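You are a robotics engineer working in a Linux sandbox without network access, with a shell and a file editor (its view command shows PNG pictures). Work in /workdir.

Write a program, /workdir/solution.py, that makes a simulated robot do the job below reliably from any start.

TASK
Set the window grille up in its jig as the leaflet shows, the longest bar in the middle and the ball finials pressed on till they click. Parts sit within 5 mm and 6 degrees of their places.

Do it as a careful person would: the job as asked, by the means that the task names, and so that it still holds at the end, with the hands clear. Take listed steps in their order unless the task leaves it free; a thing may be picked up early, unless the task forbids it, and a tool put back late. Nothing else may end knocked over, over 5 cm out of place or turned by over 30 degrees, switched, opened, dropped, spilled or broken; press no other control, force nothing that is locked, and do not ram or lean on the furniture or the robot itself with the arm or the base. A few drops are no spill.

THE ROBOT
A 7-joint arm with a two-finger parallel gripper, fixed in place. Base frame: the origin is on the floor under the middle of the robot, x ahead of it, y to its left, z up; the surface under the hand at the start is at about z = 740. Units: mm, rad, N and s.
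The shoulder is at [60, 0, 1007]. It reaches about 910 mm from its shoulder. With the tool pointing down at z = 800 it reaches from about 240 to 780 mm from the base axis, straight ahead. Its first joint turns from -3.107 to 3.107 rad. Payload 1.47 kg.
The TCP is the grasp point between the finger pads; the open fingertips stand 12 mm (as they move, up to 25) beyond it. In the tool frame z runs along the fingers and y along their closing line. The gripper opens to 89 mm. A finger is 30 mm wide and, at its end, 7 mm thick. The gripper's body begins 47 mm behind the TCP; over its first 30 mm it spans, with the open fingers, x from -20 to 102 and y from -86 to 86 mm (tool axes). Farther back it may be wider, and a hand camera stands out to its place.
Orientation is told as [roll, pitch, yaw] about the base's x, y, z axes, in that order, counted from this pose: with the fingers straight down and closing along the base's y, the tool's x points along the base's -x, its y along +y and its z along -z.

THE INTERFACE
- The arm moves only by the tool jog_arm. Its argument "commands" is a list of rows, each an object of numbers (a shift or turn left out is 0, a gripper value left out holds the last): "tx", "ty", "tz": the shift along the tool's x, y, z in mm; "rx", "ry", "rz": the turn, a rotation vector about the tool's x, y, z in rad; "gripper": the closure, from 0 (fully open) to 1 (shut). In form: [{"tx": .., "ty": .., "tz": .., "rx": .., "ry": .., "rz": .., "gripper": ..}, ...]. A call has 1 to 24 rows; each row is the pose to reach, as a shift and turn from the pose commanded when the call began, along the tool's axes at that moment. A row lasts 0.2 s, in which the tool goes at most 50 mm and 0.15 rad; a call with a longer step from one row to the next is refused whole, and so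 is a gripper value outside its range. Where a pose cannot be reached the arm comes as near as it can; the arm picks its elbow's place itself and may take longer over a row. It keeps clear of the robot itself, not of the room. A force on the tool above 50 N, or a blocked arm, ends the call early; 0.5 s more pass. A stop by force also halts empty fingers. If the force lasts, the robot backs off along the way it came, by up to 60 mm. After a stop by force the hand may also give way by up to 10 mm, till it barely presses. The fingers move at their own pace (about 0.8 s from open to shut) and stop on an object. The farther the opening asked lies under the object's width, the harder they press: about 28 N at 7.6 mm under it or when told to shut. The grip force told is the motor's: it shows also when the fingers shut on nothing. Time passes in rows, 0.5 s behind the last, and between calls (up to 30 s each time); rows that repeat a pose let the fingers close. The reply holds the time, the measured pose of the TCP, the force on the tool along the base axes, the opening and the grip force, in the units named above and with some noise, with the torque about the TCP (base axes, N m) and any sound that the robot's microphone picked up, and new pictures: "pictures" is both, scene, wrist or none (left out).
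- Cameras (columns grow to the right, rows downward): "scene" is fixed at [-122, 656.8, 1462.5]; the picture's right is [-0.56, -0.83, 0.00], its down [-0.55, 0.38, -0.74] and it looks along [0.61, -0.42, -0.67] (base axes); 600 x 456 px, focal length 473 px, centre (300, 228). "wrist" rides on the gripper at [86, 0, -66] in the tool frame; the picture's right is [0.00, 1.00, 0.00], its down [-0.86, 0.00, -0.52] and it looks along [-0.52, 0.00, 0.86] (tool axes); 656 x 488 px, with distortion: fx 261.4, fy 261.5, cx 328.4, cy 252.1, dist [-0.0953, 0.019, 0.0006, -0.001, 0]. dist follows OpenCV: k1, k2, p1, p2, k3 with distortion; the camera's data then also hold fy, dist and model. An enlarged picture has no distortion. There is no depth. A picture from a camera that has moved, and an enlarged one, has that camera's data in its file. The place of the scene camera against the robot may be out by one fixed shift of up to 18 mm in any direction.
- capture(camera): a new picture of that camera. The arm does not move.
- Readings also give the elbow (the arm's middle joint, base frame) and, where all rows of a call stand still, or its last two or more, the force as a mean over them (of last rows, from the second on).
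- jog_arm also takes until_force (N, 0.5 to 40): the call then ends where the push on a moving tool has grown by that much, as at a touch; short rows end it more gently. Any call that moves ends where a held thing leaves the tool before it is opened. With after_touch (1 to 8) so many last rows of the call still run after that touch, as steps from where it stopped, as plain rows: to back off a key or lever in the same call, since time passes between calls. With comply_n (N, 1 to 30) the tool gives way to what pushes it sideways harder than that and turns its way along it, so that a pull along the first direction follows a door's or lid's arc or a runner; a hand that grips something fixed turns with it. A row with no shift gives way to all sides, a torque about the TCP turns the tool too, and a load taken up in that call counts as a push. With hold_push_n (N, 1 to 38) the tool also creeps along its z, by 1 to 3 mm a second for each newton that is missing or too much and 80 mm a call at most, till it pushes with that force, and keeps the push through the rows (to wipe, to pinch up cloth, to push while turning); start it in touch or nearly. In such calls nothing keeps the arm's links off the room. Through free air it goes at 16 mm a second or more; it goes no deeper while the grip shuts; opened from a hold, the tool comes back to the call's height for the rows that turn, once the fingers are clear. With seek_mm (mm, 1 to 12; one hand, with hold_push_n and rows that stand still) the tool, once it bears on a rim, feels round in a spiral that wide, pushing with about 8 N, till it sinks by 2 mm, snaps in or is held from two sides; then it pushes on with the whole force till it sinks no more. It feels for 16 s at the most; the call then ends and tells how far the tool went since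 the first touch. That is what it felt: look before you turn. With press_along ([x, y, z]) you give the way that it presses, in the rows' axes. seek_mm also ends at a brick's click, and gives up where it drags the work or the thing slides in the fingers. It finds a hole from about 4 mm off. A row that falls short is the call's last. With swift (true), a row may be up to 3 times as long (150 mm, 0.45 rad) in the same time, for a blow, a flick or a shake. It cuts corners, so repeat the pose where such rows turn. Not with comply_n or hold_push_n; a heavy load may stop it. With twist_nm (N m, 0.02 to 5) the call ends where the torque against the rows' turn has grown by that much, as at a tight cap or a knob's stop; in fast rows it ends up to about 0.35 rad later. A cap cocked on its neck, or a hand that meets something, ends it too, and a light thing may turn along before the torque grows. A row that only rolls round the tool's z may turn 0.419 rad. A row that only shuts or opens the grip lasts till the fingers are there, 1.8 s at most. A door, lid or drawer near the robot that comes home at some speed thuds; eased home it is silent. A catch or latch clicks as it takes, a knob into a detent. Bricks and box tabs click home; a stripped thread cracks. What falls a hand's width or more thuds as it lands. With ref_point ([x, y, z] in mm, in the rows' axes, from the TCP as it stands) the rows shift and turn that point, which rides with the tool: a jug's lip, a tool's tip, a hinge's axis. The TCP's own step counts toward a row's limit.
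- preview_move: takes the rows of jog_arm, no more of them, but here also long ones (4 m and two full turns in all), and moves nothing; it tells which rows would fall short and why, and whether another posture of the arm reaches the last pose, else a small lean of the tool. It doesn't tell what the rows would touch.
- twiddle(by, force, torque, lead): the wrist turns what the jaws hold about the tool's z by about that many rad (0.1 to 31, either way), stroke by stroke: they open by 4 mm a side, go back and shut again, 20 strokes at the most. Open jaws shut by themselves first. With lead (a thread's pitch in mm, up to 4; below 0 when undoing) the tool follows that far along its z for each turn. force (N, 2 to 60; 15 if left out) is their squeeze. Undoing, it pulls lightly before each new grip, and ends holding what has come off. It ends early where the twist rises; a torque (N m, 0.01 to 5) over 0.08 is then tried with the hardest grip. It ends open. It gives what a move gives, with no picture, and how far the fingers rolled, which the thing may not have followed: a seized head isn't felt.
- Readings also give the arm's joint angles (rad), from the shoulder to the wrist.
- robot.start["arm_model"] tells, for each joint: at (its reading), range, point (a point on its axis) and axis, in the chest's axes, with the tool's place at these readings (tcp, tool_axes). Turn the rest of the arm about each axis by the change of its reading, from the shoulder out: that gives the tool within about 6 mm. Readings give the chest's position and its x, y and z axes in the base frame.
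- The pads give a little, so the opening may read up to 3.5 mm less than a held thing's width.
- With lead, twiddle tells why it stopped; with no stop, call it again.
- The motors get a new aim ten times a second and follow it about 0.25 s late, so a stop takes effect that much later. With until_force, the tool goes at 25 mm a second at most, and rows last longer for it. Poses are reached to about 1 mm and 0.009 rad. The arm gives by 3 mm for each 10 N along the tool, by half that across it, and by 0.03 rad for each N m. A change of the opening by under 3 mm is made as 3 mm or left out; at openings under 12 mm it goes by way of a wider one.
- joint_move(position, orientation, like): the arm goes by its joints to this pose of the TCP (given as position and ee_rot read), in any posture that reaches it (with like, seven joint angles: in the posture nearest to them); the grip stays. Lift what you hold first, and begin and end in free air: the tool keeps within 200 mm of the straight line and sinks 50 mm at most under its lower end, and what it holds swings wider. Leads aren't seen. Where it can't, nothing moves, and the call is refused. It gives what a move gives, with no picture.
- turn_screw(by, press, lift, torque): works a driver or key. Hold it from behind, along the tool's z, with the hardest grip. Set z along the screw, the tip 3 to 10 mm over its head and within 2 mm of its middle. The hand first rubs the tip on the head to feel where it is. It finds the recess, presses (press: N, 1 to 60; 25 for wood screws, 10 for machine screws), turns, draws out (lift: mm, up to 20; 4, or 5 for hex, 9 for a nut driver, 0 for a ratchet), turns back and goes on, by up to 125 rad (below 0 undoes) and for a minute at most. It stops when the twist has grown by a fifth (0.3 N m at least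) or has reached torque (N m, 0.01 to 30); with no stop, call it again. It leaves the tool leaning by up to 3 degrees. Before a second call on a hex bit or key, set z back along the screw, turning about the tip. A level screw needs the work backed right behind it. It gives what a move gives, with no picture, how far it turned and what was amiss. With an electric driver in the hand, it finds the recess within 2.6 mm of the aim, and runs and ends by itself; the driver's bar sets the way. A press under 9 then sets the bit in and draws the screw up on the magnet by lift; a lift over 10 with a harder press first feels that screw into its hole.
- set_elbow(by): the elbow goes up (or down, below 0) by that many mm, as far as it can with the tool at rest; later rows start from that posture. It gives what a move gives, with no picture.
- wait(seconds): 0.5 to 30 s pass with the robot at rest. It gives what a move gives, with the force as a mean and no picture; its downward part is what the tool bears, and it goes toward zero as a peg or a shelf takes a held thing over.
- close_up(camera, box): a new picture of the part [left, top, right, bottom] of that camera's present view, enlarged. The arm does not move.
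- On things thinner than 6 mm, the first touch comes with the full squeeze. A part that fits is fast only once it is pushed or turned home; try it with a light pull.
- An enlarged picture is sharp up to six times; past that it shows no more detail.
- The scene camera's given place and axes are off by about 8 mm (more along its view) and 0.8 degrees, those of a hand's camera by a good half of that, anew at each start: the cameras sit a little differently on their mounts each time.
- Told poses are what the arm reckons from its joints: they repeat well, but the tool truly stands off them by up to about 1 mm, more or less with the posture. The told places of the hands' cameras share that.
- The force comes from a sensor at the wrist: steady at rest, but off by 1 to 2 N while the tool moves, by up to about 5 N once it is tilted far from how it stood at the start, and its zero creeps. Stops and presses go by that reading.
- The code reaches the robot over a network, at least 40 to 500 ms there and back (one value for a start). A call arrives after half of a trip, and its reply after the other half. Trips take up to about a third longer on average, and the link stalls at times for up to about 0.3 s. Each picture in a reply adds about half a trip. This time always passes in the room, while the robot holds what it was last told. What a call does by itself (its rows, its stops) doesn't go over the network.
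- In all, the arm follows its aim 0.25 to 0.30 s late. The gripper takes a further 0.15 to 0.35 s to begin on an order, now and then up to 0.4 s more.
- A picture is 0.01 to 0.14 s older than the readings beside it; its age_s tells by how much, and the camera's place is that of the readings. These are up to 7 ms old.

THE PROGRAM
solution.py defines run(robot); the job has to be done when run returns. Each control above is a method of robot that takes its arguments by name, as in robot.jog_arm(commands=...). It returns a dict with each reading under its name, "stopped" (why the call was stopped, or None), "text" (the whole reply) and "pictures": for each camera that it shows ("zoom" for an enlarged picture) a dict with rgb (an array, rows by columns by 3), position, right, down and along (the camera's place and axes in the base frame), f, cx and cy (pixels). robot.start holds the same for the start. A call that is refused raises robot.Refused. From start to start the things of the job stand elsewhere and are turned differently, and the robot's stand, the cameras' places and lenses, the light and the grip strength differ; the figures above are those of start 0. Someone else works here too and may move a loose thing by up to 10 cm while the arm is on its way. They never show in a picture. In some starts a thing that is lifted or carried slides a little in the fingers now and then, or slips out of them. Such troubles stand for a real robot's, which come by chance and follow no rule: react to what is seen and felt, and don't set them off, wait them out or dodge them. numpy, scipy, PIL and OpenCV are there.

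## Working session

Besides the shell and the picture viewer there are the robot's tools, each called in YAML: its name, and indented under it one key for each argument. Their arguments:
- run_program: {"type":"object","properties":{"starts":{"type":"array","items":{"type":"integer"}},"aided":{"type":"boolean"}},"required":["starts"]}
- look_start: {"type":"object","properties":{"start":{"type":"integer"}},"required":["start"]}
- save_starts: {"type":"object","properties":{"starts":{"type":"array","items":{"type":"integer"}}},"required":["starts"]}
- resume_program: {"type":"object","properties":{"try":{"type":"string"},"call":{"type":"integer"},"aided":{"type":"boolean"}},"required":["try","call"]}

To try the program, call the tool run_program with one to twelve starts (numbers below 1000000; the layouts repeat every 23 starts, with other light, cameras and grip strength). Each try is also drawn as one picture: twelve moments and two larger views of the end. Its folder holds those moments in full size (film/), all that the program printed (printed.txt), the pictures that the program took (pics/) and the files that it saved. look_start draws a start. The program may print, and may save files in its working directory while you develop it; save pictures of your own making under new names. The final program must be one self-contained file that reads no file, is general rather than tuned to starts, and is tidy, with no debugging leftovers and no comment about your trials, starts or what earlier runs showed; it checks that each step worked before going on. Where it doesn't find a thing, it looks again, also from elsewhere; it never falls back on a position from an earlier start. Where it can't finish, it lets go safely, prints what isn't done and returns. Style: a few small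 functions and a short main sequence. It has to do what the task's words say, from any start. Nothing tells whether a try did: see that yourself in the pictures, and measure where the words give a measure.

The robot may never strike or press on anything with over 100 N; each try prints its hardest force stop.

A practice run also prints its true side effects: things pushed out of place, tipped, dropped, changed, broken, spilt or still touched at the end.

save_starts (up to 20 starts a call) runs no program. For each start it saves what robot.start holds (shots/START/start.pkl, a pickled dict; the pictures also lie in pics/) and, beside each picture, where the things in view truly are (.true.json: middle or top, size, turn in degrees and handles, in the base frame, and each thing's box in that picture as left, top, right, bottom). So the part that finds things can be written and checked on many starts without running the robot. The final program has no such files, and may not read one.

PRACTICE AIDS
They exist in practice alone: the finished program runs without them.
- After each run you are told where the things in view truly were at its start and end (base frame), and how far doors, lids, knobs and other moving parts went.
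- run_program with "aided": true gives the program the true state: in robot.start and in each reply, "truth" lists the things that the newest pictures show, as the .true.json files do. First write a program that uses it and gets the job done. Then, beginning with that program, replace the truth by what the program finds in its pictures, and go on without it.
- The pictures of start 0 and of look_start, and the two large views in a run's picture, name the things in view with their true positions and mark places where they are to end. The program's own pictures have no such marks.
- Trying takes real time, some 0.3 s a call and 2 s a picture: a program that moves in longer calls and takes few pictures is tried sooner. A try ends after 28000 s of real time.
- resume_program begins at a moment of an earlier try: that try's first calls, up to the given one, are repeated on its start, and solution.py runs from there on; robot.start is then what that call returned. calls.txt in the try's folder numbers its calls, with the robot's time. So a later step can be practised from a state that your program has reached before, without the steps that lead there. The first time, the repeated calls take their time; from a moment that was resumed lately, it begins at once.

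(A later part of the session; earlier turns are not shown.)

run_program:
  starts: [1,3,6,0,5]
  aided: true

```text
start 1: the program ran to its end; ended at 2917 s after 1750 calls; force stops 0; side effects: none; picture: runs/019_start1/film.png
truly, at the start (base frame, mm): punched rail middle [622.0, 156.0, 766.0], turned -45.0 degrees; punched rail middle [661.0, 195.0, 766.0], turned -45.0 degrees; punched rail middle [700.0, 233.0, 766.0], turned -45.0 degrees; short square bar middle [301.0, 625.0, 844.0], turned -45.0 degrees; medium square bar middle [199.0, 727.0, 857.0], turned -45.0 degrees; long square bar middle [165.0, 761.0, 869.0], turned -45.0 degrees; medium square bar middle [233.0, 693.0, 857.0], turned -45.0 degrees; short square bar middle [267.0, 659.0, 844.0], turned -45.0 degrees; knuckled sleeve middle [41.0, 470.0, 770.0], turned -49.0 degrees; knuckled sleeve middle [175.0, 555.0, 770.0], turned -141.0 degrees; knuckled sleeve middle [262.0, 550.0, 770.0], turned 62.0 degrees; scroll ring middle [230.0, 470.0, 763.0], turned 103.0 degrees; scroll ring middle [368.0, 498.0, 763.0], turned -58.0 degrees; scroll ring middle [241.0, 792.0, 748.0], turned -30.0 degrees; scroll ring middle [450.0, 487.0, 763.0], turned -156.0 degrees; ball finial middle [449.0, 395.0, 763.0], turned -66.0 degrees
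truly, at the end (base frame, mm): punched rail middle [396.0, 396.0, 788.0], turned 135.0 degrees; punched rail middle [396.0, 396.0, 856.0], turned 135.0 degrees; punched rail middle [396.0, 396.0, 910.0], turned 135.0 degrees; short square bar middle [478.0, 314.0, 844.0], turned -135.0 degrees; medium square bar middle [355.0, 437.0, 857.0], turned -135.0 degrees; long square bar middle [396.0, 396.0, 869.0], turned -45.0 degrees; medium square bar middle [437.0, 355.0, 857.0], turned 135.0 degrees; short square bar middle [314.0, 478.0, 844.0], turned 45.0 degrees; knuckled sleeve middle [479.0, 315.0, 822.0], turned -176.0 degrees; knuckled sleeve middle [314.0, 478.0, 822.0], turned -140.0 degrees; knuckled sleeve middle [397.0, 397.0, 822.0], turned 149.0 degrees; scroll ring middle [458.0, 336.0, 883.0], turned -45.0 degrees; scroll ring middle [416.0, 376.0, 883.0], turned -24.0 degrees; scroll ring middle [335.0, 458.0, 883.0], turned -44.0 degrees; scroll ring middle [377.0, 417.0, 883.0], turned -46.0 degrees; ball finial middle [437.0, 355.0, 966.0], turned 3.0 degrees
Trying again: the hand was stopped on its way.
Trying again: the hand was stopped on its way.
Trying again: a move was cut short.
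Trying again: the finial does not go in.
Trying again: no finial can be taken hold of.
Trying again: no finial can be taken hold of.
Trying again: no finial can be taken hold of.
Trying again: no finial can be taken hold of.
Trying again: no finial can be taken hold of.

start 3: the program ran to its end; ended at 1630 s after 841 calls; force stops 0; side effects: none; picture: runs/019_start3/film.png
truly, at the start (base frame, mm): punched rail middle [764.0, 14.0, 766.0], turned -45.0 degrees; punched rail middle [802.0, 51.0, 766.0], turned -46.0 degrees; punched rail middle [841.0, 92.0, 766.0], turned -45.0 degrees; short square bar middle [443.0, 484.0, 844.0], turned -45.0 degrees; medium square bar middle [341.0, 586.0, 857.0], turned -45.0 degrees; long square bar middle [307.0, 619.0, 869.0], turned -45.0 degrees; medium square bar middle [375.0, 552.0, 857.0], turned -45.0 degrees; short square bar middle [409.0, 518.0, 844.0], turned -45.0 degrees; knuckled sleeve middle [147.0, 375.0, 770.0], turned -56.0 degrees; knuckled sleeve middle [635.0, 408.0, 770.0], turned -159.0 degrees; knuckled sleeve middle [390.0, 328.0, 770.0], turned 44.0 degrees; scroll ring middle [140.0, 557.0, 763.0], turned -116.0 degrees; scroll ring middle [396.0, 238.0, 763.0], turned -62.0 degrees; scroll ring middle [242.0, 317.0, 763.0], turned 50.0 degrees; scroll ring middle [382.0, 122.0, 763.0], turned 152.0 degrees; ball finial middle [458.0, 184.0, 750.0], turned 149.0 degrees
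truly, at the end (base frame, mm): punched rail middle [538.0, 254.0, 788.0], turned -45.0 degrees; punched rail middle [802.0, 51.0, 766.0], turned -46.0 degrees; punched rail middle [841.0, 92.0, 766.0], turned -45.0 degrees; short square bar middle [619.0, 172.0, 844.0], turned -135.0 degrees; medium square bar middle [496.0, 296.0, 857.0], turned -135.0 degrees; long square bar middle [538.0, 255.0, 870.0], turned -45.0 degrees; short square bar middle [455.0, 337.0, 844.0], turned -135.0 degrees; knuckled sleeve middle [619.0, 173.0, 822.0], turned 146.0 degrees; knuckled sleeve middle [538.0, 255.0, 822.0], turned -78.0 degrees; knuckled sleeve middle [454.0, 337.0, 822.0], turned -5.0 degrees; scroll ring middle [140.0, 557.0, 763.0], turned -116.0 degrees; scroll ring middle [396.0, 238.0, 763.0], turned -62.0 degrees; scroll ring middle [242.0, 317.0, 763.0], turned 50.0 degrees; scroll ring middle [382.0, 122.0, 763.0], turned 152.0 degrees; ball finial middle [458.0, 184.0, 750.0], turned 149.0 degrees; ball finial middle [624.0, -1.0, 769.0], turned -45.0 degrees
Trying again: no rail can be taken hold of.
Trying again: no rail can be taken hold of.
Trying again: no rail can be taken hold of.
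Trying again: no rail can be taken hold of.
Trying again: no rail can be taken hold of.
Trying again: no rail can be taken hold of.
Trying again: no rail can be taken hold of.
Trying again: no rail can be taken hold of.
Trying again: no rail can be taken hold of.

start 6: the program ran to its end; ended at 1812 s after 1228 calls; force stops 0; side effects: none; picture: runs/019_start6/film.png
truly, at the start (base frame, mm): punched rail middle [440.0, -481.0, 766.0], turned -90.0 degrees; punched rail middle [505.0, -480.0, 766.0], turned -90.0 degrees; punched rail middle [558.0, -483.0, 766.0], turned -84.0 degrees; short square bar middle [555.0, 79.0, 844.0], turned -90.0 degrees; medium square bar middle [555.0, 223.0, 857.0], turned -90.0 degrees; long square bar middle [555.0, 271.0, 869.0], turned -90.0 degrees; medium square bar middle [555.0, 175.0, 857.0], turned -90.0 degrees; short square bar middle [555.0, 127.0, 844.0], turned -90.0 degrees; knuckled sleeve middle [627.0, -12.0, 770.0], turned 55.0 degrees; knuckled sleeve middle [367.0, -114.0, 770.0], turned 73.0 degrees; knuckled sleeve middle [566.0, -244.0, 770.0], turned 86.0 degrees; scroll ring middle [396.0, 101.0, 763.0], turned -179.0 degrees; scroll ring middle [282.0, -166.0, 763.0], turned 33.0 degrees; scroll ring middle [378.0, -52.0, 748.0], turned -98.0 degrees; scroll ring middle [308.0, -97.0, 763.0], turned -51.0 degrees; ball finial middle [387.0, -209.0, 750.0], turned -97.0 degrees
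truly, at the end (base frame, mm): punched rail middle [460.0, -150.0, 788.0], turned -90.0 degrees; punched rail middle [460.0, -150.0, 856.0], turned 90.0 degrees; punched rail middle [461.0, -150.0, 910.0], turned 90.0 degrees; short square bar middle [460.0, -266.0, 844.0], turned -180.0 degrees; medium square bar middle [460.0, -92.0, 857.0], turned -179.0 degrees; long square bar middle [460.0, -150.0, 869.0], turned -90.0 degrees; medium square bar middle [460.0, -208.0, 857.0], turned -180.0 degrees; short square bar middle [460.0, -34.0, 844.0], turned 0.0 degrees; knuckled sleeve middle [461.0, -150.0, 822.0], turned 110.0 degrees; knuckled sleeve middle [460.0, -34.0, 822.0], turned -136.0 degrees; knuckled sleeve middle [460.0, -267.0, 822.0], turned 38.0 degrees; scroll ring middle [461.0, -237.0, 883.0], turned 91.0 degrees; scroll ring middle [460.0, -121.0, 883.0], turned 90.0 degrees; scroll ring middle [461.0, -63.0, 883.0], turned -90.0 degrees; scroll ring middle [460.0, -179.0, 883.0], turned -89.0 degrees; ball finial middle [460.0, -208.0, 966.0], turned -92.0 degrees

start 0: the program ran to its end; ended at 2442 s after 1442 calls; force stops 0; side effects: none; picture: runs/019_start0/film.png
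truly, at the start (base frame, mm): punched rail middle [764.0, 9.0, 766.0], turned -46.0 degrees; punched rail middle [802.0, 47.0, 766.0], turned -46.0 degrees; punched rail middle [841.0, 92.0, 766.0], turned -45.0 degrees; short square bar middle [443.0, 484.0, 844.0], turned -45.0 degrees; medium square bar middle [341.0, 586.0, 857.0], turned -45.0 degrees; long square bar middle [307.0, 619.0, 869.0], turned -45.0 degrees; medium square bar middle [375.0, 552.0, 857.0], turned -45.0 degrees; short square bar middle [409.0, 518.0, 844.0], turned -45.0 degrees; knuckled sleeve middle [472.0, 512.0, 770.0], turned 99.0 degrees; knuckled sleeve middle [594.0, 313.0, 770.0], turned 32.0 degrees; knuckled sleeve middle [477.0, 143.0, 770.0], turned -172.0 degrees; scroll ring middle [237.0, 559.0, 763.0], turned -65.0 degrees; scroll ring middle [334.0, 338.0, 763.0], turned 146.0 degrees; scroll ring middle [551.0, 523.0, 763.0], turned 19.0 degrees; scroll ring middle [257.0, 254.0, 763.0], turned 78.0 degrees; ball finial middle [388.0, 139.0, 750.0], turned 171.0 degrees
truly, at the end (base frame, mm): punched rail middle [702.0, 28.0, 769.0], turned -52.0 degrees; punched rail middle [537.0, 255.0, 788.0], turned -45.0 degrees; punched rail middle [537.0, 255.0, 856.0], turned -45.0 degrees; short square bar middle [619.0, 173.0, 844.0], turned -135.0 degrees; medium square bar middle [496.0, 296.0, 857.0], turned -135.0 degrees; long square bar middle [537.0, 255.0, 869.0], turned -45.0 degrees; medium square bar middle [578.0, 214.0, 857.0], turned -135.0 degrees; short square bar middle [455.0, 337.0, 844.0], turned -135.0 degrees; knuckled sleeve middle [455.0, 337.0, 822.0], turned -16.0 degrees; knuckled sleeve middle [538.0, 255.0, 822.0], turned 153.0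 degrees; knuckled sleeve middle [620.0, 173.0, 822.0], turned 140.0 degrees; scroll ring middle [598.0, 194.0, 883.0], turned 135.0 degrees; scroll ring middle [475.0, 317.0, 883.0], turned -44.0 degrees; scroll ring middle [517.0, 276.0, 883.0], turned 135.0 degrees; scroll ring middle [558.0, 234.0, 883.0], turned -45.0 degrees; ball finial middle [388.0, 139.0, 750.0], turned 171.0 degrees
Trying again: a move was cut short.
Trying again: the rail has slipped.
Trying again: no rail is to be found.
Trying again: no rail is to be found.

start 5: the program ran to its end; ended at 1571 s after 917 calls; force stops 0; side effects: none; picture: runs/019_start5/film.png
truly, at the start (base frame, mm): punched rail middle [728.0, 50.0, 766.0], turned -45.0 degrees; punched rail middle [767.0, 89.0, 766.0], turned -45.0 degrees; punched rail middle [808.0, 128.0, 766.0], turned -48.0 degrees; short square bar middle [407.0, 519.0, 844.0], turned -45.0 degrees; medium square bar middle [305.0, 621.0, 857.0], turned -45.0 degrees; long square bar middle [271.0, 655.0, 869.0], turned -45.0 degrees; medium square bar middle [339.0, 587.0, 857.0], turned -45.0 degrees; short square bar middle [373.0, 553.0, 844.0], turned -45.0 degrees; knuckled sleeve middle [134.0, 436.0, 770.0], turned -66.0 degrees; knuckled sleeve middle [281.0, 510.0, 770.0], turned 158.0 degrees; knuckled sleeve middle [213.0, 530.0, 770.0], turned -148.0 degrees; scroll ring middle [317.0, 370.0, 763.0], turned -179.0 degrees; scroll ring middle [100.0, 523.0, 763.0], turned 12.0 degrees; scroll ring middle [175.0, 571.0, 763.0], turned 139.0 degrees; scroll ring middle [362.0, 455.0, 763.0], turned 27.0 degrees; ball finial middle [545.0, 352.0, 750.0], turned -35.0 degrees
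truly, at the end (base frame, mm): punched rail middle [502.0, 290.0, 788.0], turned -45.0 degrees; punched rail middle [767.0, 89.0, 766.0], turned -45.0 degrees; punched rail middle [808.0, 128.0, 766.0], turned -48.0 degrees; short square bar middle [584.0, 208.0, 844.0], turned -135.0 degrees; medium square bar middle [461.0, 331.0, 857.0], turned -135.0 degrees; medium square bar middle [543.0, 249.0, 857.0], turned -135.0 degrees; knuckled sleeve middle [421.0, 372.0, 822.0], turned 12.0 degrees; knuckled sleeve middle [584.0, 207.0, 822.0], turned -23.0 degrees; knuckled sleeve middle [503.0, 291.0, 822.0], turned -61.0 degrees; scroll ring middle [317.0, 370.0, 763.0], turned -179.0 degrees; scroll ring middle [362.0, 455.0, 763.0], turned 27.0 degrees; ball finial middle [545.0, 352.0, 750.0], turned -35.0 degrees; ball finial middle [520.0, -12.0, 750.0], turned -164.0 degrees; ball finial middle [622.0, 0.0, 769.0], turned -45.0 degrees; ball finial middle [691.0, -7.0, 750.0], turned -23.0 degrees; ball finial middle [766.0, -127.0, 750.0], turned -98.0 degrees
Trying again: the sleeve does not go in as it is held.
Trying again: no rail can be taken hold of.
Trying again: no rail can be taken hold of.
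Trying again: no rail can be taken hold of.
Trying again: no rail can be taken hold of.
Trying again: no rail can be taken hold of.
Trying again: no rail can be taken hold of.
Trying again: no rail can be taken hold of.
Trying again: no rail can be taken hold of.
```

```bash
cd /workdir && ls && wc -l src/*.py hooks.py && cat build.sh && python an.py 019 s | head -120
```

```text
__pycache__
an.py
ba.py
build.sh
cal.pkl
dev
dev.cfg
dev_survey.py
e1.py
e2.py
e3.py
e4.py
e5.py
e6.py
grid.py
hooks.py
kin.py
lg.py
lib.py
m2.py
meas.py
mont.py
mounts.pkl
pics
resume.txt
runs
sheet.py
shots
showtruth.py
solution.py
src
start0
t1.py
t10.py
t11.py
t12.py
t13.py
t14.py
t15.py
t16.py
t17.py
t18.py
t19.py
t2.py
t20.py
t21.py
t22.py
t3.py
t4.py
t5.py
t6.py
t7.py
t8.py
t9.py
v
x2.npy
xlib.py
   83 src/a_geom.py
  122 src/b_shapes.py
  125 src/bb_parts.py
  123 src/c_arm.py
  222 src/d_vision.py
  155 src/e_spot.py
  159 src/f_plan.py
  365 src/g_work.py
   32 src/h_main.py
  123 hooks.py
 1509 total
#!/bin/bash
# usage: build.sh [extra dev files]
cd /workdir; export LC_ALL=C
cat src/*.py "$@" > solution.py && python solution.py && wc -l solution.py
## 019_start0
397 rail ~ joint_move the held thing left the z 850.7 F [-2.0, -8.6, 0.6] op 0.0 | 397 TROUBLE in put a move was cut short | 400 survey | 971 rail hold#233 m=11/15/21 d=[1.7 -1.9 -15.5] r=[0.4 1.3 0.8] op=21.8  | 971 TROUBLE in take the rail has slipped | 977 rail hold#234 m=12/20/22 d=[2.9 -1.4 0.2] r=[0.3 -3.2 0.7] op=21.8 e=[-2.1 -0.2  | 977 TROUBLE in put the rail has slipped | 979 set_down  | 992 reject fit#236 rail m=0.23 d=[0. 0.1 0. | 992 survey | 1051 reject fit#238 rail m=0.28 d=[0.8 -0.8  REAL | 1051 survey | 1108 reject fit#240 rail m=0.28 d=[0.1 -0. - | 1108 survey | 1157 survey | 1215 reject fit#242 rail m=0.28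 d=[0.1 -0.1  REAL | 1217 survey | 1276 reject fit#244 rail m=0.28 d=[-0. -0. 0 REAL | 1276 survey | 1325 survey | 1381 reject fit#246 rail m=0.28 d=[0.1 -0.1  REAL | 1381 survey | 1440 reject fit#248 rail m=0.29 d=[0. -0. 0. REAL | 1442 STOP survey | 1442 end 561 MB t=2442 cpu=173
## 019_start1
758 ring ~ jog_arm row 3: the held thing le z 861.6 F [-0.2, 0.7, -0.4] op 0.0 | 758 TROUBLE in take the hand was stopped on its way | 761 survey | 955 ring hold#224 m=46/82/82 d=[3.2 0.2 2.7] r=[-0.1 4.5 -0.2] op=16.1 e=[0.4 -0.2 0 | 1004 ring hold#232 m=39/66/67 d=[-1.6 -0.1 5.3] r=[0. -4.6 -0.] op=45.8 e=[0.7 -0.8 - | 1036 ring ~ jog_arm row 3: the held thing le z 864.7 F [-0.3, 0.5, -0.2] op 0.0 | 1036 TROUBLE in take the hand was stopped on its way | 1039 survey | 1164 ring ~ joint_move the held thing left the heard: thud z 942.7 F [-0.5, 8.7, 2.8] op 0 | 1164 TROUBLE in put a move was cut short | 1167 survey | 1335 finial lower -> False  | 1346 finial lower -> False  | 1357 finial lower -> False  | 1368 finial lower -> False  | 1379 finial lower -> False  | 1390 finial lower -> False  | 1391 TROUBLE in put the finial does not go in | 1483 finial hold#306 m=59/63/65 d=[0. -0.7 1.2] r=[4.3 -0.5 -3.] op=22.0  | 1490 finial lower -> False  | 1501 finial lower -> False  | 1542 finial hold#318 m=61/67/67 d=[-0.3 -1.8 1.] r=[2.5 -2.7 6.5] op=22.0  | 1548 finial hold#319 m=59/61/61 d=[0.2 1.3 -0.1] r=[-2.3 -0. -4.2] op=22.0  | 1644 finial lower -> False  | 1655 finial lower -> False  | 1688 survey | 1750 STOP recover | 1750 end 528 MB t=2917 cpu=323
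## 019_start3
698 survey | 768 survey | 841 STOP recover | 841 end 492 MB t=1630 cpu=224
## 019_start5
650 TROUBLE in put the sleeve does not go in as it is held | 759 survey | 841 survey | 917 STOP recover | 917 end 546 MB t=1571 cpu=226
## 019_start6
714 rail hold#196 m=38/65/65 d=[1.4 0.7 4.2] r=[-0. 3.1 0.2] op=22.1 e=[0.6 0.7 -0.6 | 983 finial lower -> False  | 1020 finial hold#251 m=66/68/67 d=[-0.8 1.5 0.8] r=[-4.1 -1. -5.] op=22.1  | 1036 finial lower -> False  | 1116 finial hold#268 m=62/63/62 d=[0.3 -1.2 0.9] r=[5.4 1.1 -0.6] op=21.6  | 1159 finial hold#275 m=35/38/51 d=[-1.5 -2. 2.7] r=[-0.8 -50.6 2.] op=30.9  | 1167 finial hold#276 m=58/57/57 d=[-0.9 1.3 0.7] r=[-7.3 -0.5 -6.2] op=30.9  | 1228 end 453 MB t=1812 cpu=188
bar examine 25 [0.61 0.64 0.72]; bar hold 75 [0.6  0.72 0.78]; bar put 36 [0.63 0.66 0.72]; bar sits 50 [0.65 0.68 0.73]; bar take 25 [0.75 0.8  0.82]; bar rack examine 5 [0.32 0.33 0.38]; finial examine 29 [0.4  0.43 0.51]; finial hold 60 [0.51 0.56 0.62]; finial sits 18 [0.47 0.5  0.58]; finial take 12 [0.52 0.52 0.55]; jig examine 5 [0.41 0.43 0.47]; jig put 5 [0.41 0.41 0.43]; peg board examine 5 [0.53 0.54 0.55]; rail examine 31 [0.23 0.28 0.53]; rail hold 33 [0.21 0.6  0.65]; rail put 37 [0.38 0.48 0.52]; rail sits 20 [0.4  0.46 0.56]; rail take 12 [0.48 0.64 0.66]; rail rack examine 5 [0.36 0.38 0.4 ]; ring examine 27 [0.47 0.53 0.59]; ring hold 49 [0.61 0.65 0.73]; ring sits 24 [0.6  0.62 0.65]; ring take 19 [0.6  0.64 0.68]; ring cradle examine 5 [0.38 0.43 0.51]; sleeve examine 16 [0.43 0.44 0.47]; sleeve hold 48 [0.44 0.49 0.52]; sleeve sits 30 [0.41 0.47 0.51]; sleeve take 16 [0.5  0.52 0.55]; 
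```

```bash
cd /workdir && cat src/a_geom.py src/b_shapes.py src/bb_parts.py src/c_arm.py
```

```text
"""Builds the window grille in its jig: rail, bars, sleeves, rail, rings, rail, finials.

Everything is found with the wrist camera. Units are mm, rad and N; poses are 4 x 4 matrices.
"""
import contextlib
import copy
import functools
import itertools

import cv2
import numpy as np
from scipy.optimize import least_squares
from scipy.spatial import cKDTree
from scipy.spatial.distance import cdist
from scipy.spatial.transform import Rotation

UP = np.array([0.0, 0.0, 1.0])


class Trouble(Exception):
    """A step did not go as planned."""


# ---------------------------------------------------------------- geometry

def pose(R=np.eye(3), p=(0, 0, 0)):
    T = np.eye(4)
    T[:3, :3], T[:3, 3] = R, p
    return T


def shift(x=0.0, y=0.0, z=0.0):
    return pose(p=(x, y, z))


def turn(axis, degrees):
    k = 'xyz'.index(axis)
    i, j = (k + 1) % 3, (k + 2) % 3
    T = np.eye(4)
    T[i, i] = T[j, j] = np.cos(np.radians(degrees))
    T[j, i] = np.sin(np.radians(degrees))
    T[i, j] = -T[j, i]
    return T


def inverse(T):
    return pose(T[:3, :3].T, -T[:3, :3].T @ T[:3, 3])


def apply(T, points):
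    """Carries points along by a pose, or by each of a stack of poses."""
    points = np.asarray(points, float)
    moved = points @ np.swapaxes(T[..., :3, :3], -1, -2)
    return moved + (T[..., None, :3, 3] if T.ndim > 2 else T[:3, 3])


def unit(v):
    return v / np.maximum(np.linalg.norm(v, axis=-1, keepdims=True), 1e-9)


def rotvec(R):
    return Rotation.from_matrix(R).as_rotvec()


def matrix(vector):
    return Rotation.from_rotvec(vector).as_matrix()


def heading(v):
    return np.degrees(np.arctan2(v[1], v[0]))


def grid(*axes):
    return np.stack(np.meshgrid(*axes, indexing='ij'), -1).reshape(-1, len(axes))


DOWNWARD = turn('x', 180)


def hand(yaw, tilt):
    """Fingers down with the camera toward the heading yaw, then swung by tilt so that the camera rises."""
    return turn('z', yaw) @ DOWNWARD @ turn('y', tilt)



# ---------------------------------------------------------------- shapes

class Piece:
    """A solid along z with this outline of (radius, z): round, or square and lengthened by stretch along x and y."""

    def __init__(self, outline, stretch=None, at=(0, 0), hollow=False):
        self.outline, self.stretch = np.array(outline, float), stretch
        self.at, self.hollow = np.array([*at, 0.0]), hollow

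    def holds(self, points):
        across = np.abs(points - self.at)[..., :2]
        radius = np.linalg.norm(across, axis=-1) if self.stretch is None else (across - self.stretch).max(-1)
        return radius < np.interp(points[..., 2], *self.outline.T[::-1], left=-1e3, right=-1e3)

    def corners(self, r, z):
        return np.array([[1, 1, 1], [-1, 1, 1], [-1, -1, 1], [1, -1, 1]]) * [*(r + np.array(self.stretch)), z] + self.at

    def loop(self, r, z, step):
        """Points and directions all round the piece at this radius and height."""
        if self.stretch is not None:
            corners = self.corners(r, z)
            return np.vstack([stroke(a, b, step) for a, b in zip(corners, np.roll(corners, 1, 0))])
        angle = np.linspace(0, 2 * np.pi, int(2 * np.pi * r / step) + 6, endpoint=False)
        c, s = np.cos(angle), np.sin(angle)
        return np.c_[self.at + np.c_[r * c, r * s, z + 0 * c], -s, c, 0 * c]

    def skin(self, step):
        closed = np.r_[[[0, self.outline[0, 1]]], self.outline, [[0, self.outline[-1, 1]]]]
        rows = np.vstack([closed] + [stroke(a, b, step)[:, :2] for a, b in zip(closed, closed[1:])])
        return np.vstack([self.loop(r, z, step)[:, :3] for r, z in rows])

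    def rims(self):
        """Points and directions along the sharp edges."""
        slopes = unit(np.diff(self.outline, axis=0))
        sharp = np.r_[True, (slopes[1:] * slopes[:-1]).sum(1) < 0.9, True]
        rims = [self.loop(r, z, 1.5) for r, z in self.outline[sharp]]
        if self.stretch is not None:
            rims += [stroke(a, b, 1.5) for low, high in zip(self.outline, self.outline[1:])
                     for a, b in zip(self.corners(*low), self.corners(*high))]
        return np.vstack(rims)

    def curves(self):
        """Points and normals all over the round faces."""
        if self.stretch is not None or self.hollow:
            return np.zeros((0, 6))
        r, z, dr, dz = np.vstack([stroke(a, b, 1.5) for a, b in zip(self.outline, self.outline[1:])]).T
        return np.vstack([np.c_[self.at + np.c_[r * c, r * s, z], dz * c, dz * s, -dr]
                          for c, s in ((np.cos(a), np.sin(a)) for a in np.radians(np.arange(0, 360, 5)))])


def stroke(a, b, step):
    """Evenly spaced points between a and b, each followed by the direction."""
    count = int(np.linalg.norm(b - a) / step) + 1
    return np.c_[a + np.outer((np.arange(count) + 0.5) / count, b - a), np.tile(unit(b - a), (count, 1))]


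def block(x, y, z):
    half = np.abs([x[1] - x[0], y[1] - y[0]]) / 2
    return Piece([(half.min(), z[0]), (half.min(), z[1])], half - half.min(), (np.mean(x), np.mean(y)))


def slab(length, width, z, x=0, y=0):
    return block((x - length / 2, x + length / 2), (y - width / 2, y + width / 2), z)


class Shape:
    """Solid pieces less hollow ones."""

    def __init__(self, *pieces, step=1.5):
        self.pieces = pieces
        self.skins = [piece.skin(step) for piece in pieces if not piece.hollow]
        self.skin = np.vstack(self.skins)
        self.sample = np.random.default_rng(0).permutation(self.skin)[:600]
        self.low, self.high = self.skin.min(0), self.skin.max(0)
        self.size = np.linalg.norm(self.high - self.low)

    def edges(self):
        return np.vstack([piece.rims() for piece in self.pieces]), np.vstack([piece.curves() for piece in self.pieces])

    def tree(self):
        return cKDTree(self.skin)

    def holds(self, points):
        near = ((points >= self.low) & (points <= self.high)).all(-1)
        solid, hollow = (np.any([p.holds(points[near]) for p in self.pieces if p.hollow == h], 0) for h in (0, 1))
        near[near] = solid & ~hollow
        return near


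def fingertip(width):
    """How far the fingertips stand beyond the TCP at this opening."""
    return np.sqrt(56 ** 2 - (width / 2 - 9) ** 2) - 31.5


@functools.cache
def gripper(width, whole=True):
    """The hand at this opening; if not whole, only what its own camera can see of it."""
    gap, tip = width / 2, fingertip(width)
    pieces = [block((-20, 28), (-50, 50), (-77, -47))]
    for side in (np.array([1, 1]), np.array([-1, -1])):
        pieces += [block((-15, 15), side * (gap, gap + 7.5), (tip - 41, tip)),
                   block((-8.5, 8.5), side * (gap + 7.5, gap + 14), (tip - 41, tip - 9)),
                   block((-14, 14), side * (min(gap + 1, 15 + gap / 2), gap + 24), (-47, tip - 41)),
                   block((-9, 9), side * (gap + 14, 51 + 0.42 * width), (-75, -33))]
    if whole:
        pieces += [block((-28, 34), (-50, 50), (-110, -77)), block((-38, 38), (-50, 50), (-160, -110)),
                   block((-56, -28), (-18, 18), (-122, -82)), block((68, 110), (-16, 16), (-100, -56)),
                   block((34, 90), (-12, 12), (-135, -88)), Piece([(58, -190), (58, -150)]),
                   Piece([(48, -300), (48, -190)])]
    return Shape(*pieces, step=5.0)


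@functools.cache
def hand_points(width, held_width):
    """Points on the hand at this opening, with the fingers as long as they get when they close to the other width."""
    body = gripper(width).skin
    body = body + np.outer(body[:, 2] > -5, [0, 0, max(fingertip(held_width) - fingertip(width), 0)])
    return np.r_[body[body[:, 2] > -78], body[body[:, 2] <= -78][::4]]


# ---------------------------------------------------------------- the parts and the workplace

PITCH, SLACK = 58, 9
STATIONS = PITCH * np.arange(-2, 3)
JIG_TOP, SOCKET_FLOOR = 44, 14
UPRIGHT, ON_SIDE, TOPPLED = np.eye(4), turn('y', 90), turn('y', 84)


class Kind:
    """A sort of thing: its shape, the colour it is told by, and its rests as (attitude, heights of the support)."""

    def __init__(self, name, shape, colour, rests, spins=(), grips=(), cell=3.0):
        self.name, self.shape, self.colour, self.cell = name, shape, colour, cell
        self.spins = np.array(spins)
        self.grips = [grip for grip in grips if not shape.holds(apply(inverse(grip.held), grip.points[grip.points[:, 2] < -30])).any()]
        self.rests = [shift(z=height - apply(attitude, shape.skin)[:, 2].min()) @ attitude
                      for attitude, heights in rests for height in heights]


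class Thing:
    def __init__(self, kind, T):
        self.kind, self.shape, self.T, self.examined = kind, kind.shape, T, False

    @property
    def place(self):
        return self.T[:3, 3]

    @property
    def middle(self):
        return apply(self.T, (self.shape.low + self.shape.high) / 2)

    @property
    def points(self):
        return apply(self.T, self.shape.sample)

    @property
    def foot(self):
        return np.r_[self.middle[:2], self.points[:, 2].min()]


def spins(count, reversible=False):
    """The turns that leave a part looking the same."""
    return [turn('z', 360 * k / count) @ turn('y', end) for k in range(count) for end in (0, 180)[:1 + reversible]]


class Hold:
    """A part's pose in the hand, and the width that the fingers have on it."""

    def __init__(self, held, width):
        self.held, self.width, self.points = held, width, hand_points(width + SLACK, width)

    def shortfall(self, T, terrain):
        """How far above this pose the hand has to stop."""
        depth = terrain.depths(apply(T, self.points))[:, 0].max()
        return depth + min(0.2 + depth / 10, 1.5) if depth > 0 else 0.0


class Grip(Hold):
    """A way to take a part that lies in this attitude: the pads close on the anchor and reach at most depth under it."""

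    def __init__(self, attitude, width, anchor, yaw, tilt, depth, cost=0.0, beyond=0.0):
        down, tip = -hand(yaw, tilt)[2, :3], fingertip(width)
        pad, corner = np.array([0, 0, tip - 12 + beyond]), np.array([15 * np.sign(down[0]), 0, tip])
        pad += max((corner - pad) @ down - depth, 0) * down
        super().__init__(inverse(shift(*anchor) @ hand(yaw, tilt) @ shift(*-pad)) @ attitude, width)
        self.attitude, self.cost = attitude, cost


def bar_kind(name, length):
    shape = Shape(Piece([(4, -length), (5, 1 - length), (5, -14), (3.5, -11)], (0, 0)),
                  Piece([(3.45, -11), (3.45, -1.5), (2, 0)]))
    grips = [Grip(UPRIGHT, 10, (0, 0, -26), 0, tilt, 30) for tilt in range(-60, 51, 10)]
    grips += [Grip(ON_SIDE, 10, (-60, 0, 0), yaw, tilt, 4) for yaw in (0, 180) for tilt in range(-50, 51, 10)]
    return Kind(name, shape, 'black', [(UPRIGHT, [SOCKET_FLOOR]), (ON_SIDE, [0, 10])], spins(4), grips)


def fixture_kind(name, length, width, *pieces):
    return Kind(name, Shape(slab(length, width, (0, 10)), *pieces), 'pale', [(UPRIGHT, [0])], cell=6.0)


SHORT_BAR, MEDIUM_BAR, LONG_BAR = bar_kind('short bar', 181), bar_kind('medium bar', 206), bar_kind('long bar', 231)
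RAIL = Kind(
    'rail', Shape(slab(270, 22, (-4, 4)), *[
        Piece([(7, -4.01), (5.6, -2.6), (5.6, 2.6), (7, 4.01)], (0, 0), (x, 0), True) for x in STATIONS]),
    'steel', [(UPRIGHT, [22, 0, 10])], spins(2, True),
    [Grip(UPRIGHT, 22, (x, 0, 0), 0, tilt, depth, ((x / 40) ** 2 + abs(tilt) / 80) * (9 + abs(tilt)) / depth / 2)
     for x in (0, -20, 20, -30, 30, -40, 40) for tilt in range(-40, 41, 5) for depth in (3, 9)], cell=4.0)
SLEEVE = Kind(
    'sleeve', Shape(Piece([(10.5, -30), (10.5, -10), (12.3, -8), (11.4, -6.5), (13, 0), (11.4, 6.5),
                           (12.3, 8), (10.5, 10), (10.5, 30)]),
                    Piece([(8.7, -30.01), (7.7, -29), (7.7, 29), (8.7, 30.01)], hollow=True)),
    'iron', [(UPRIGHT, [0, 10]), (ON_SIDE, [0, 10])], spins(24, True),
    [Grip(UPRIGHT, 21, (0, 0, 21), 0, tilt, 10) for tilt in (-55, -45, -38, -20, 0, 30, 55, 65)]
    + [Grip(ON_SIDE, 21, (x, 0, 0), 0, tilt, 9) for x in (-22, 22) for tilt in range(-50, 51, 10)])
RING = Kind(
    'ring', Shape(Piece([(23, -8), (23, 8)]), Piece([(19.5, -8.01), (19.5, 8.01)], hollow=True)),
    'steel', [(ON_SIDE, [0, 10]), (UPRIGHT, [0, 10])], spins(72, True),
    [Grip(ON_SIDE, 16, (0, 0, 0), 90, 0, 30, beyond=22)]
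    + [Grip(ON_SIDE, 46, (0, 0, 0), 0, tilt, 8, 1) for tilt in (-35, 0, 35)]
    + [Grip(UPRIGHT, 46, (0, 0, 0), 0, tilt, 6.5) for tilt in range(-60, 61, 15)])
FINIAL = Kind(
    'finial', Shape(Piece([(5.7, -10.5)] + [(11.4 * np.cos(a), 11.4 * np.sin(a)) for a in np.radians(range(-40, 91, 5))]),
                    Piece([(8.3, -23), (9.25, -22), (9.25, -11.5), (8.3, -10.5)])),
    'brass', [(TOPPLED, [0, 10]), (UPRIGHT, [0])], spins(24),
    [Grip(TOPPLED, 23, (0, 0, 0), yaw + skew, tilt, 10, abs(skew) / 12) for yaw in (0, 180) for skew in (0, -20, 20)
     for tilt in (-50, -40, -30, -20, 0, 20, 30, 40, 50)]
    + [Grip(TOPPLED, 34, (-5.5, y, 0), yaw, tilt, 8, 1) for y in (-9, 0, 9) for yaw in (90, 270) for tilt in (-35, 0, 35)]
    + [Grip(UPRIGHT, 23, (0, 0, 0), 0, tilt, 12, 4) for tilt in (-40, -20, 0, 20)])

JIG = fixture_kind('jig', 340, 79, slab(300, 43, (10, JIG_TOP)), *[
    Piece([(5.2, SOCKET_FLOOR), (5.2, JIG_TOP - 0.9), (6.1, JIG_TOP + 0.01)], (0, 0), (x, 0), True) for x in STATIONS],
    *[slab(14, 43, (JIG_TOP, 50), x) for x in (-143, 143)],
    *[slab(35, 10, (JIG_TOP, 50), x, y) for x in (-118.5, 118.5) for y in (-16.5, 16.5)])
BAR_RACK = fixture_kind('bar rack', 256, 52, slab(232, 30, (10, 44)))
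RAIL_RACK = fixture_kind('rail rack', 200, 160, *[slab(11, 140, (10, 22), x) for x in (-81, 81)])
CRADLE = fixture_kind('ring cradle', 310, 40, *[slab(6, 24, (10, 15), 76.7 * k + x) for k in np.arange(-1.5, 2)
                                                for x in (-20, 20)])
PEG_BOARD = fixture_kind('peg board', 240, 40, *[Piece([(2.5, 10), (2.5, 17)], at=(48 * k, 0)) for k in range(-2, 3)])
LEAFLET = Kind('leaflet', Shape(slab(4, 420, (0, 297)), step=2.0), 'paper', [(turn('y', 33), [2])], cell=12.0)

STOCK = {LEAFLET: 1, LONG_BAR: 1, MEDIUM_BAR: 2, SHORT_BAR: 2, FINIAL: 5, RAIL: 3, RING: 4, SLEEVE: 3,
         JIG: 1, RAIL_RACK: 1, CRADLE: 1, PEG_BOARD: 1, BAR_RACK: 1}
MAP_LOW, MAP_HIGH = np.array([-400.0, -1100.0]), np.array([1300.0, 1300.0])

# ---------------------------------------------------------------- the arm

class Kinematics:
    """Forward and inverse kinematics for whole stacks of postures."""

    def __init__(self, start):
        model, chest = start['arm_model'], np.array(start['chest position'])
        self.at = np.array(model['at'])
        self.points, self.axes = np.array(model['point']) + chest, unit(np.array(model['axis']))
        self.tool = pose(matrix(rotvec(np.array(model['tool_axes']).T)), model['tcp'] + chest)
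        self.cross = np.array([np.cross(np.eye(3), axis) for axis in self.axes])
        self.shoulder = self.points[0]
        ranges = np.array(model['range'])
        self.low = np.maximum(ranges[:, 0] + 0.15, [-9, -0.62, -1.2, 0.75, -2.4, -1.2, -9])
        self.high = np.minimum(ranges[:, 1] - 0.15, [9, 1.6, 1.2, 2.93, 2.4, 2.3, 9])

    def forward(self, q):
        """The tool's poses, and the points and axes of the joints."""
        R, t = np.tile(np.eye(3), (len(q), 1, 1)), np.zeros((len(q), 3))
        points, axes = [], []
        for point, axis, K, angle in zip(self.points, self.axes, self.cross, (q - self.at).T[..., None, None]):
            points.append(R @ point + t)
            axes.append(R @ axis)
            R = R @ (np.eye(3) + np.sin(angle) * K + (1 - np.cos(angle)) * (K @ K))
            t = points[-1] - R @ point
        T = np.tile(np.eye(4), (len(q), 1, 1))
        T[:, :3, :3], T[:, :3, 3] = R, t
        return T @ self.tool, np.stack(points, 1), np.stack(axes, 1)

    def follow(self, goals, q, steps=14, relax=0):
        """Postures near q for the goals, and which of them get there; relax steps also ease the posture."""
        for step in range(steps + relax):
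            T, points, axes = self.forward(q)
            error = np.c_[(goals - T)[:, :3, 3] / 300, rotvec(goals[:, :3, :3] @ T[:, :3, :3].swapaxes(1, 2))]
            Jt = np.concatenate([np.cross(axes, T[:, None, :3, 3] - points) / 300, axes], 2)
            J = Jt.swapaxes(1, 2)
            ease = (step < relax) * (0.6 * (np.clip(q, self.low + 0.25, self.high - 0.25) - q)
                                     - q * [0, 0, 0.15, 0, 0.02, 0, 0])
            rest = error[..., None] - J @ ease[..., None]
            change = ease + (Jt @ np.linalg.solve(J @ Jt + 5e-4 * np.eye(6), rest))[..., 0]
            change *= np.minimum(1, 0.4 / (np.abs(change).max(1, keepdims=True) + 1e-9))
            q = np.clip(q + change, self.low, self.high)
        return q, np.linalg.norm(error, axis=1) < 0.003

    def strain(self, q):
        """How awkward the postures are."""
        near_limit = q - np.clip(q, self.low + 0.3, self.high - 0.3)
        return 8 * (near_limit ** 2).sum(-1) + q ** 2 @ [0, 0, 0.6, 0, 0.1, 0, 0.03]

    def solve(self, goals):
        """The easiest elbow-up posture for each goal, and its strain (infinite out of reach)."""
        seeds = np.array([[0, 0, 0, 2, a, 1, b] for a, b in ((0, 0), (0.5, 2), (-0.5, -2))], float)
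        wrist = apply(goals, [[0, 0, -250]])[:, 0] - self.shoulder
        q = np.tile(seeds, (len(goals), 1))
        q[:, 0] = np.repeat(np.arctan2(wrist[:, 1], wrist[:, 0]), len(seeds))
        q, reached = self.follow(np.repeat(goals, len(seeds), 0), q, 8, 24)
        strain = np.where(reached, self.strain(q), np.inf).reshape(len(goals), -1)
        return q[np.arange(len(goals)) * len(seeds) + strain.argmin(1)], strain.min(1)

    def links(self, q):
        """Points along the middle of the forearm."""
        _, points, axes = self.forward(q)
        elbow, wrist = points[:, 3], points[:, 5]
        return np.concatenate([np.linspace(a, wrist, 9, axis=1) for a in (elbow, wrist - 340 * axes[:, 4])], 1)


class Arm:
    """The robot's calls in terms of poses; aim is the pose last commanded, at the pose last measured."""

    def __init__(self, robot):
        self.robot, self.kin, self.clicks = robot, Kinematics(robot.start), 0
        self.read(robot.start)
        self.aim = self.at

    def read(self, reply):
        R = Rotation.from_euler('xyz', reply['ee_rot']).as_matrix() @ np.diag([-1.0, 1.0, -1.0])
        self.at, self.q = pose(R, reply['position']), np.array(reply['joint angles'])
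        self.opening, self.force = reply['opening'], np.array(reply['force'])
        self.text = reply['text']
        self.clicks += 'snap' in self.text
        self.stopped = bool(reply['stopped']) or 'out of reach' in self.text

    def jog(self, goal, speed=150.0, rest=0, **guards):
        """Moves the tool along a straight line at that speed (mm/s); False if it is stopped on the way."""
        while True:
            start, way = self.aim, inverse(self.aim) @ goal
            twist = np.r_[way[:3, 3], rotvec(way[:3, :3])]
            total = int(max(np.linalg.norm(twist[:3]) / (0.2 * speed), np.linalg.norm(twist[3:]) / 0.1)) + 1
            shares = np.arange(1, min(total, 24 - rest) + 1) / total
            rows = [dict(zip(('tx', 'ty', 'tz', 'rx', 'ry', 'rz'), (twist * share).tolist()))
                    for share in np.r_[shares, [shares[-1]] * rest]]
            self.read(self.robot.jog_arm(commands=rows, **guards))
            share = shares[-1]
            if self.stopped:
                share = (inverse(start) @ self.at)[:3, 3] @ twist[:3] / max(twist[:3] @ twist[:3], 1e-9)
            self.aim = start @ pose(matrix(twist[3:] * share), twist[:3] * share)
            if self.stopped and "row's line" not in self.text:
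                self.aim = self.at
            if self.stopped or share == 1:
                return not self.stopped

    def swing(self, q):
        """Goes to a posture by the joints, in stretches short enough to keep to the planned way."""
        for posture in np.linspace(self.q, q, int(np.abs(q - self.q).max() / 1.1) + 2)[1:]:
            T = self.kin.forward(posture[None])[0][0]
            angles = Rotation.from_matrix(T[:3, :3] @ np.diag([-1.0, 1.0, -1.0])).as_euler('xyz')
            try:
                self.read(self.robot.joint_move(position=T[:3, 3].tolist(), orientation=angles.tolist(),
                                                like=posture.tolist()))
                self.aim = self.at if self.stopped else T
            except self.robot.Refused:
                all(self.jog(T) for T in self.kin.forward(np.linspace(self.q, posture, 9))[0][1:])
            if self.stopped:
                raise Trouble('a move was cut short')

    def set_fingers(self, width):
        closure = float(np.clip(1 - width / 89, 0, 1))
        self.read(self.robot.jog_arm(commands=[{'gripper': closure}]))

    def pause(self, seconds=0.5):
        self.read(self.robot.wait(seconds=seconds))
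```

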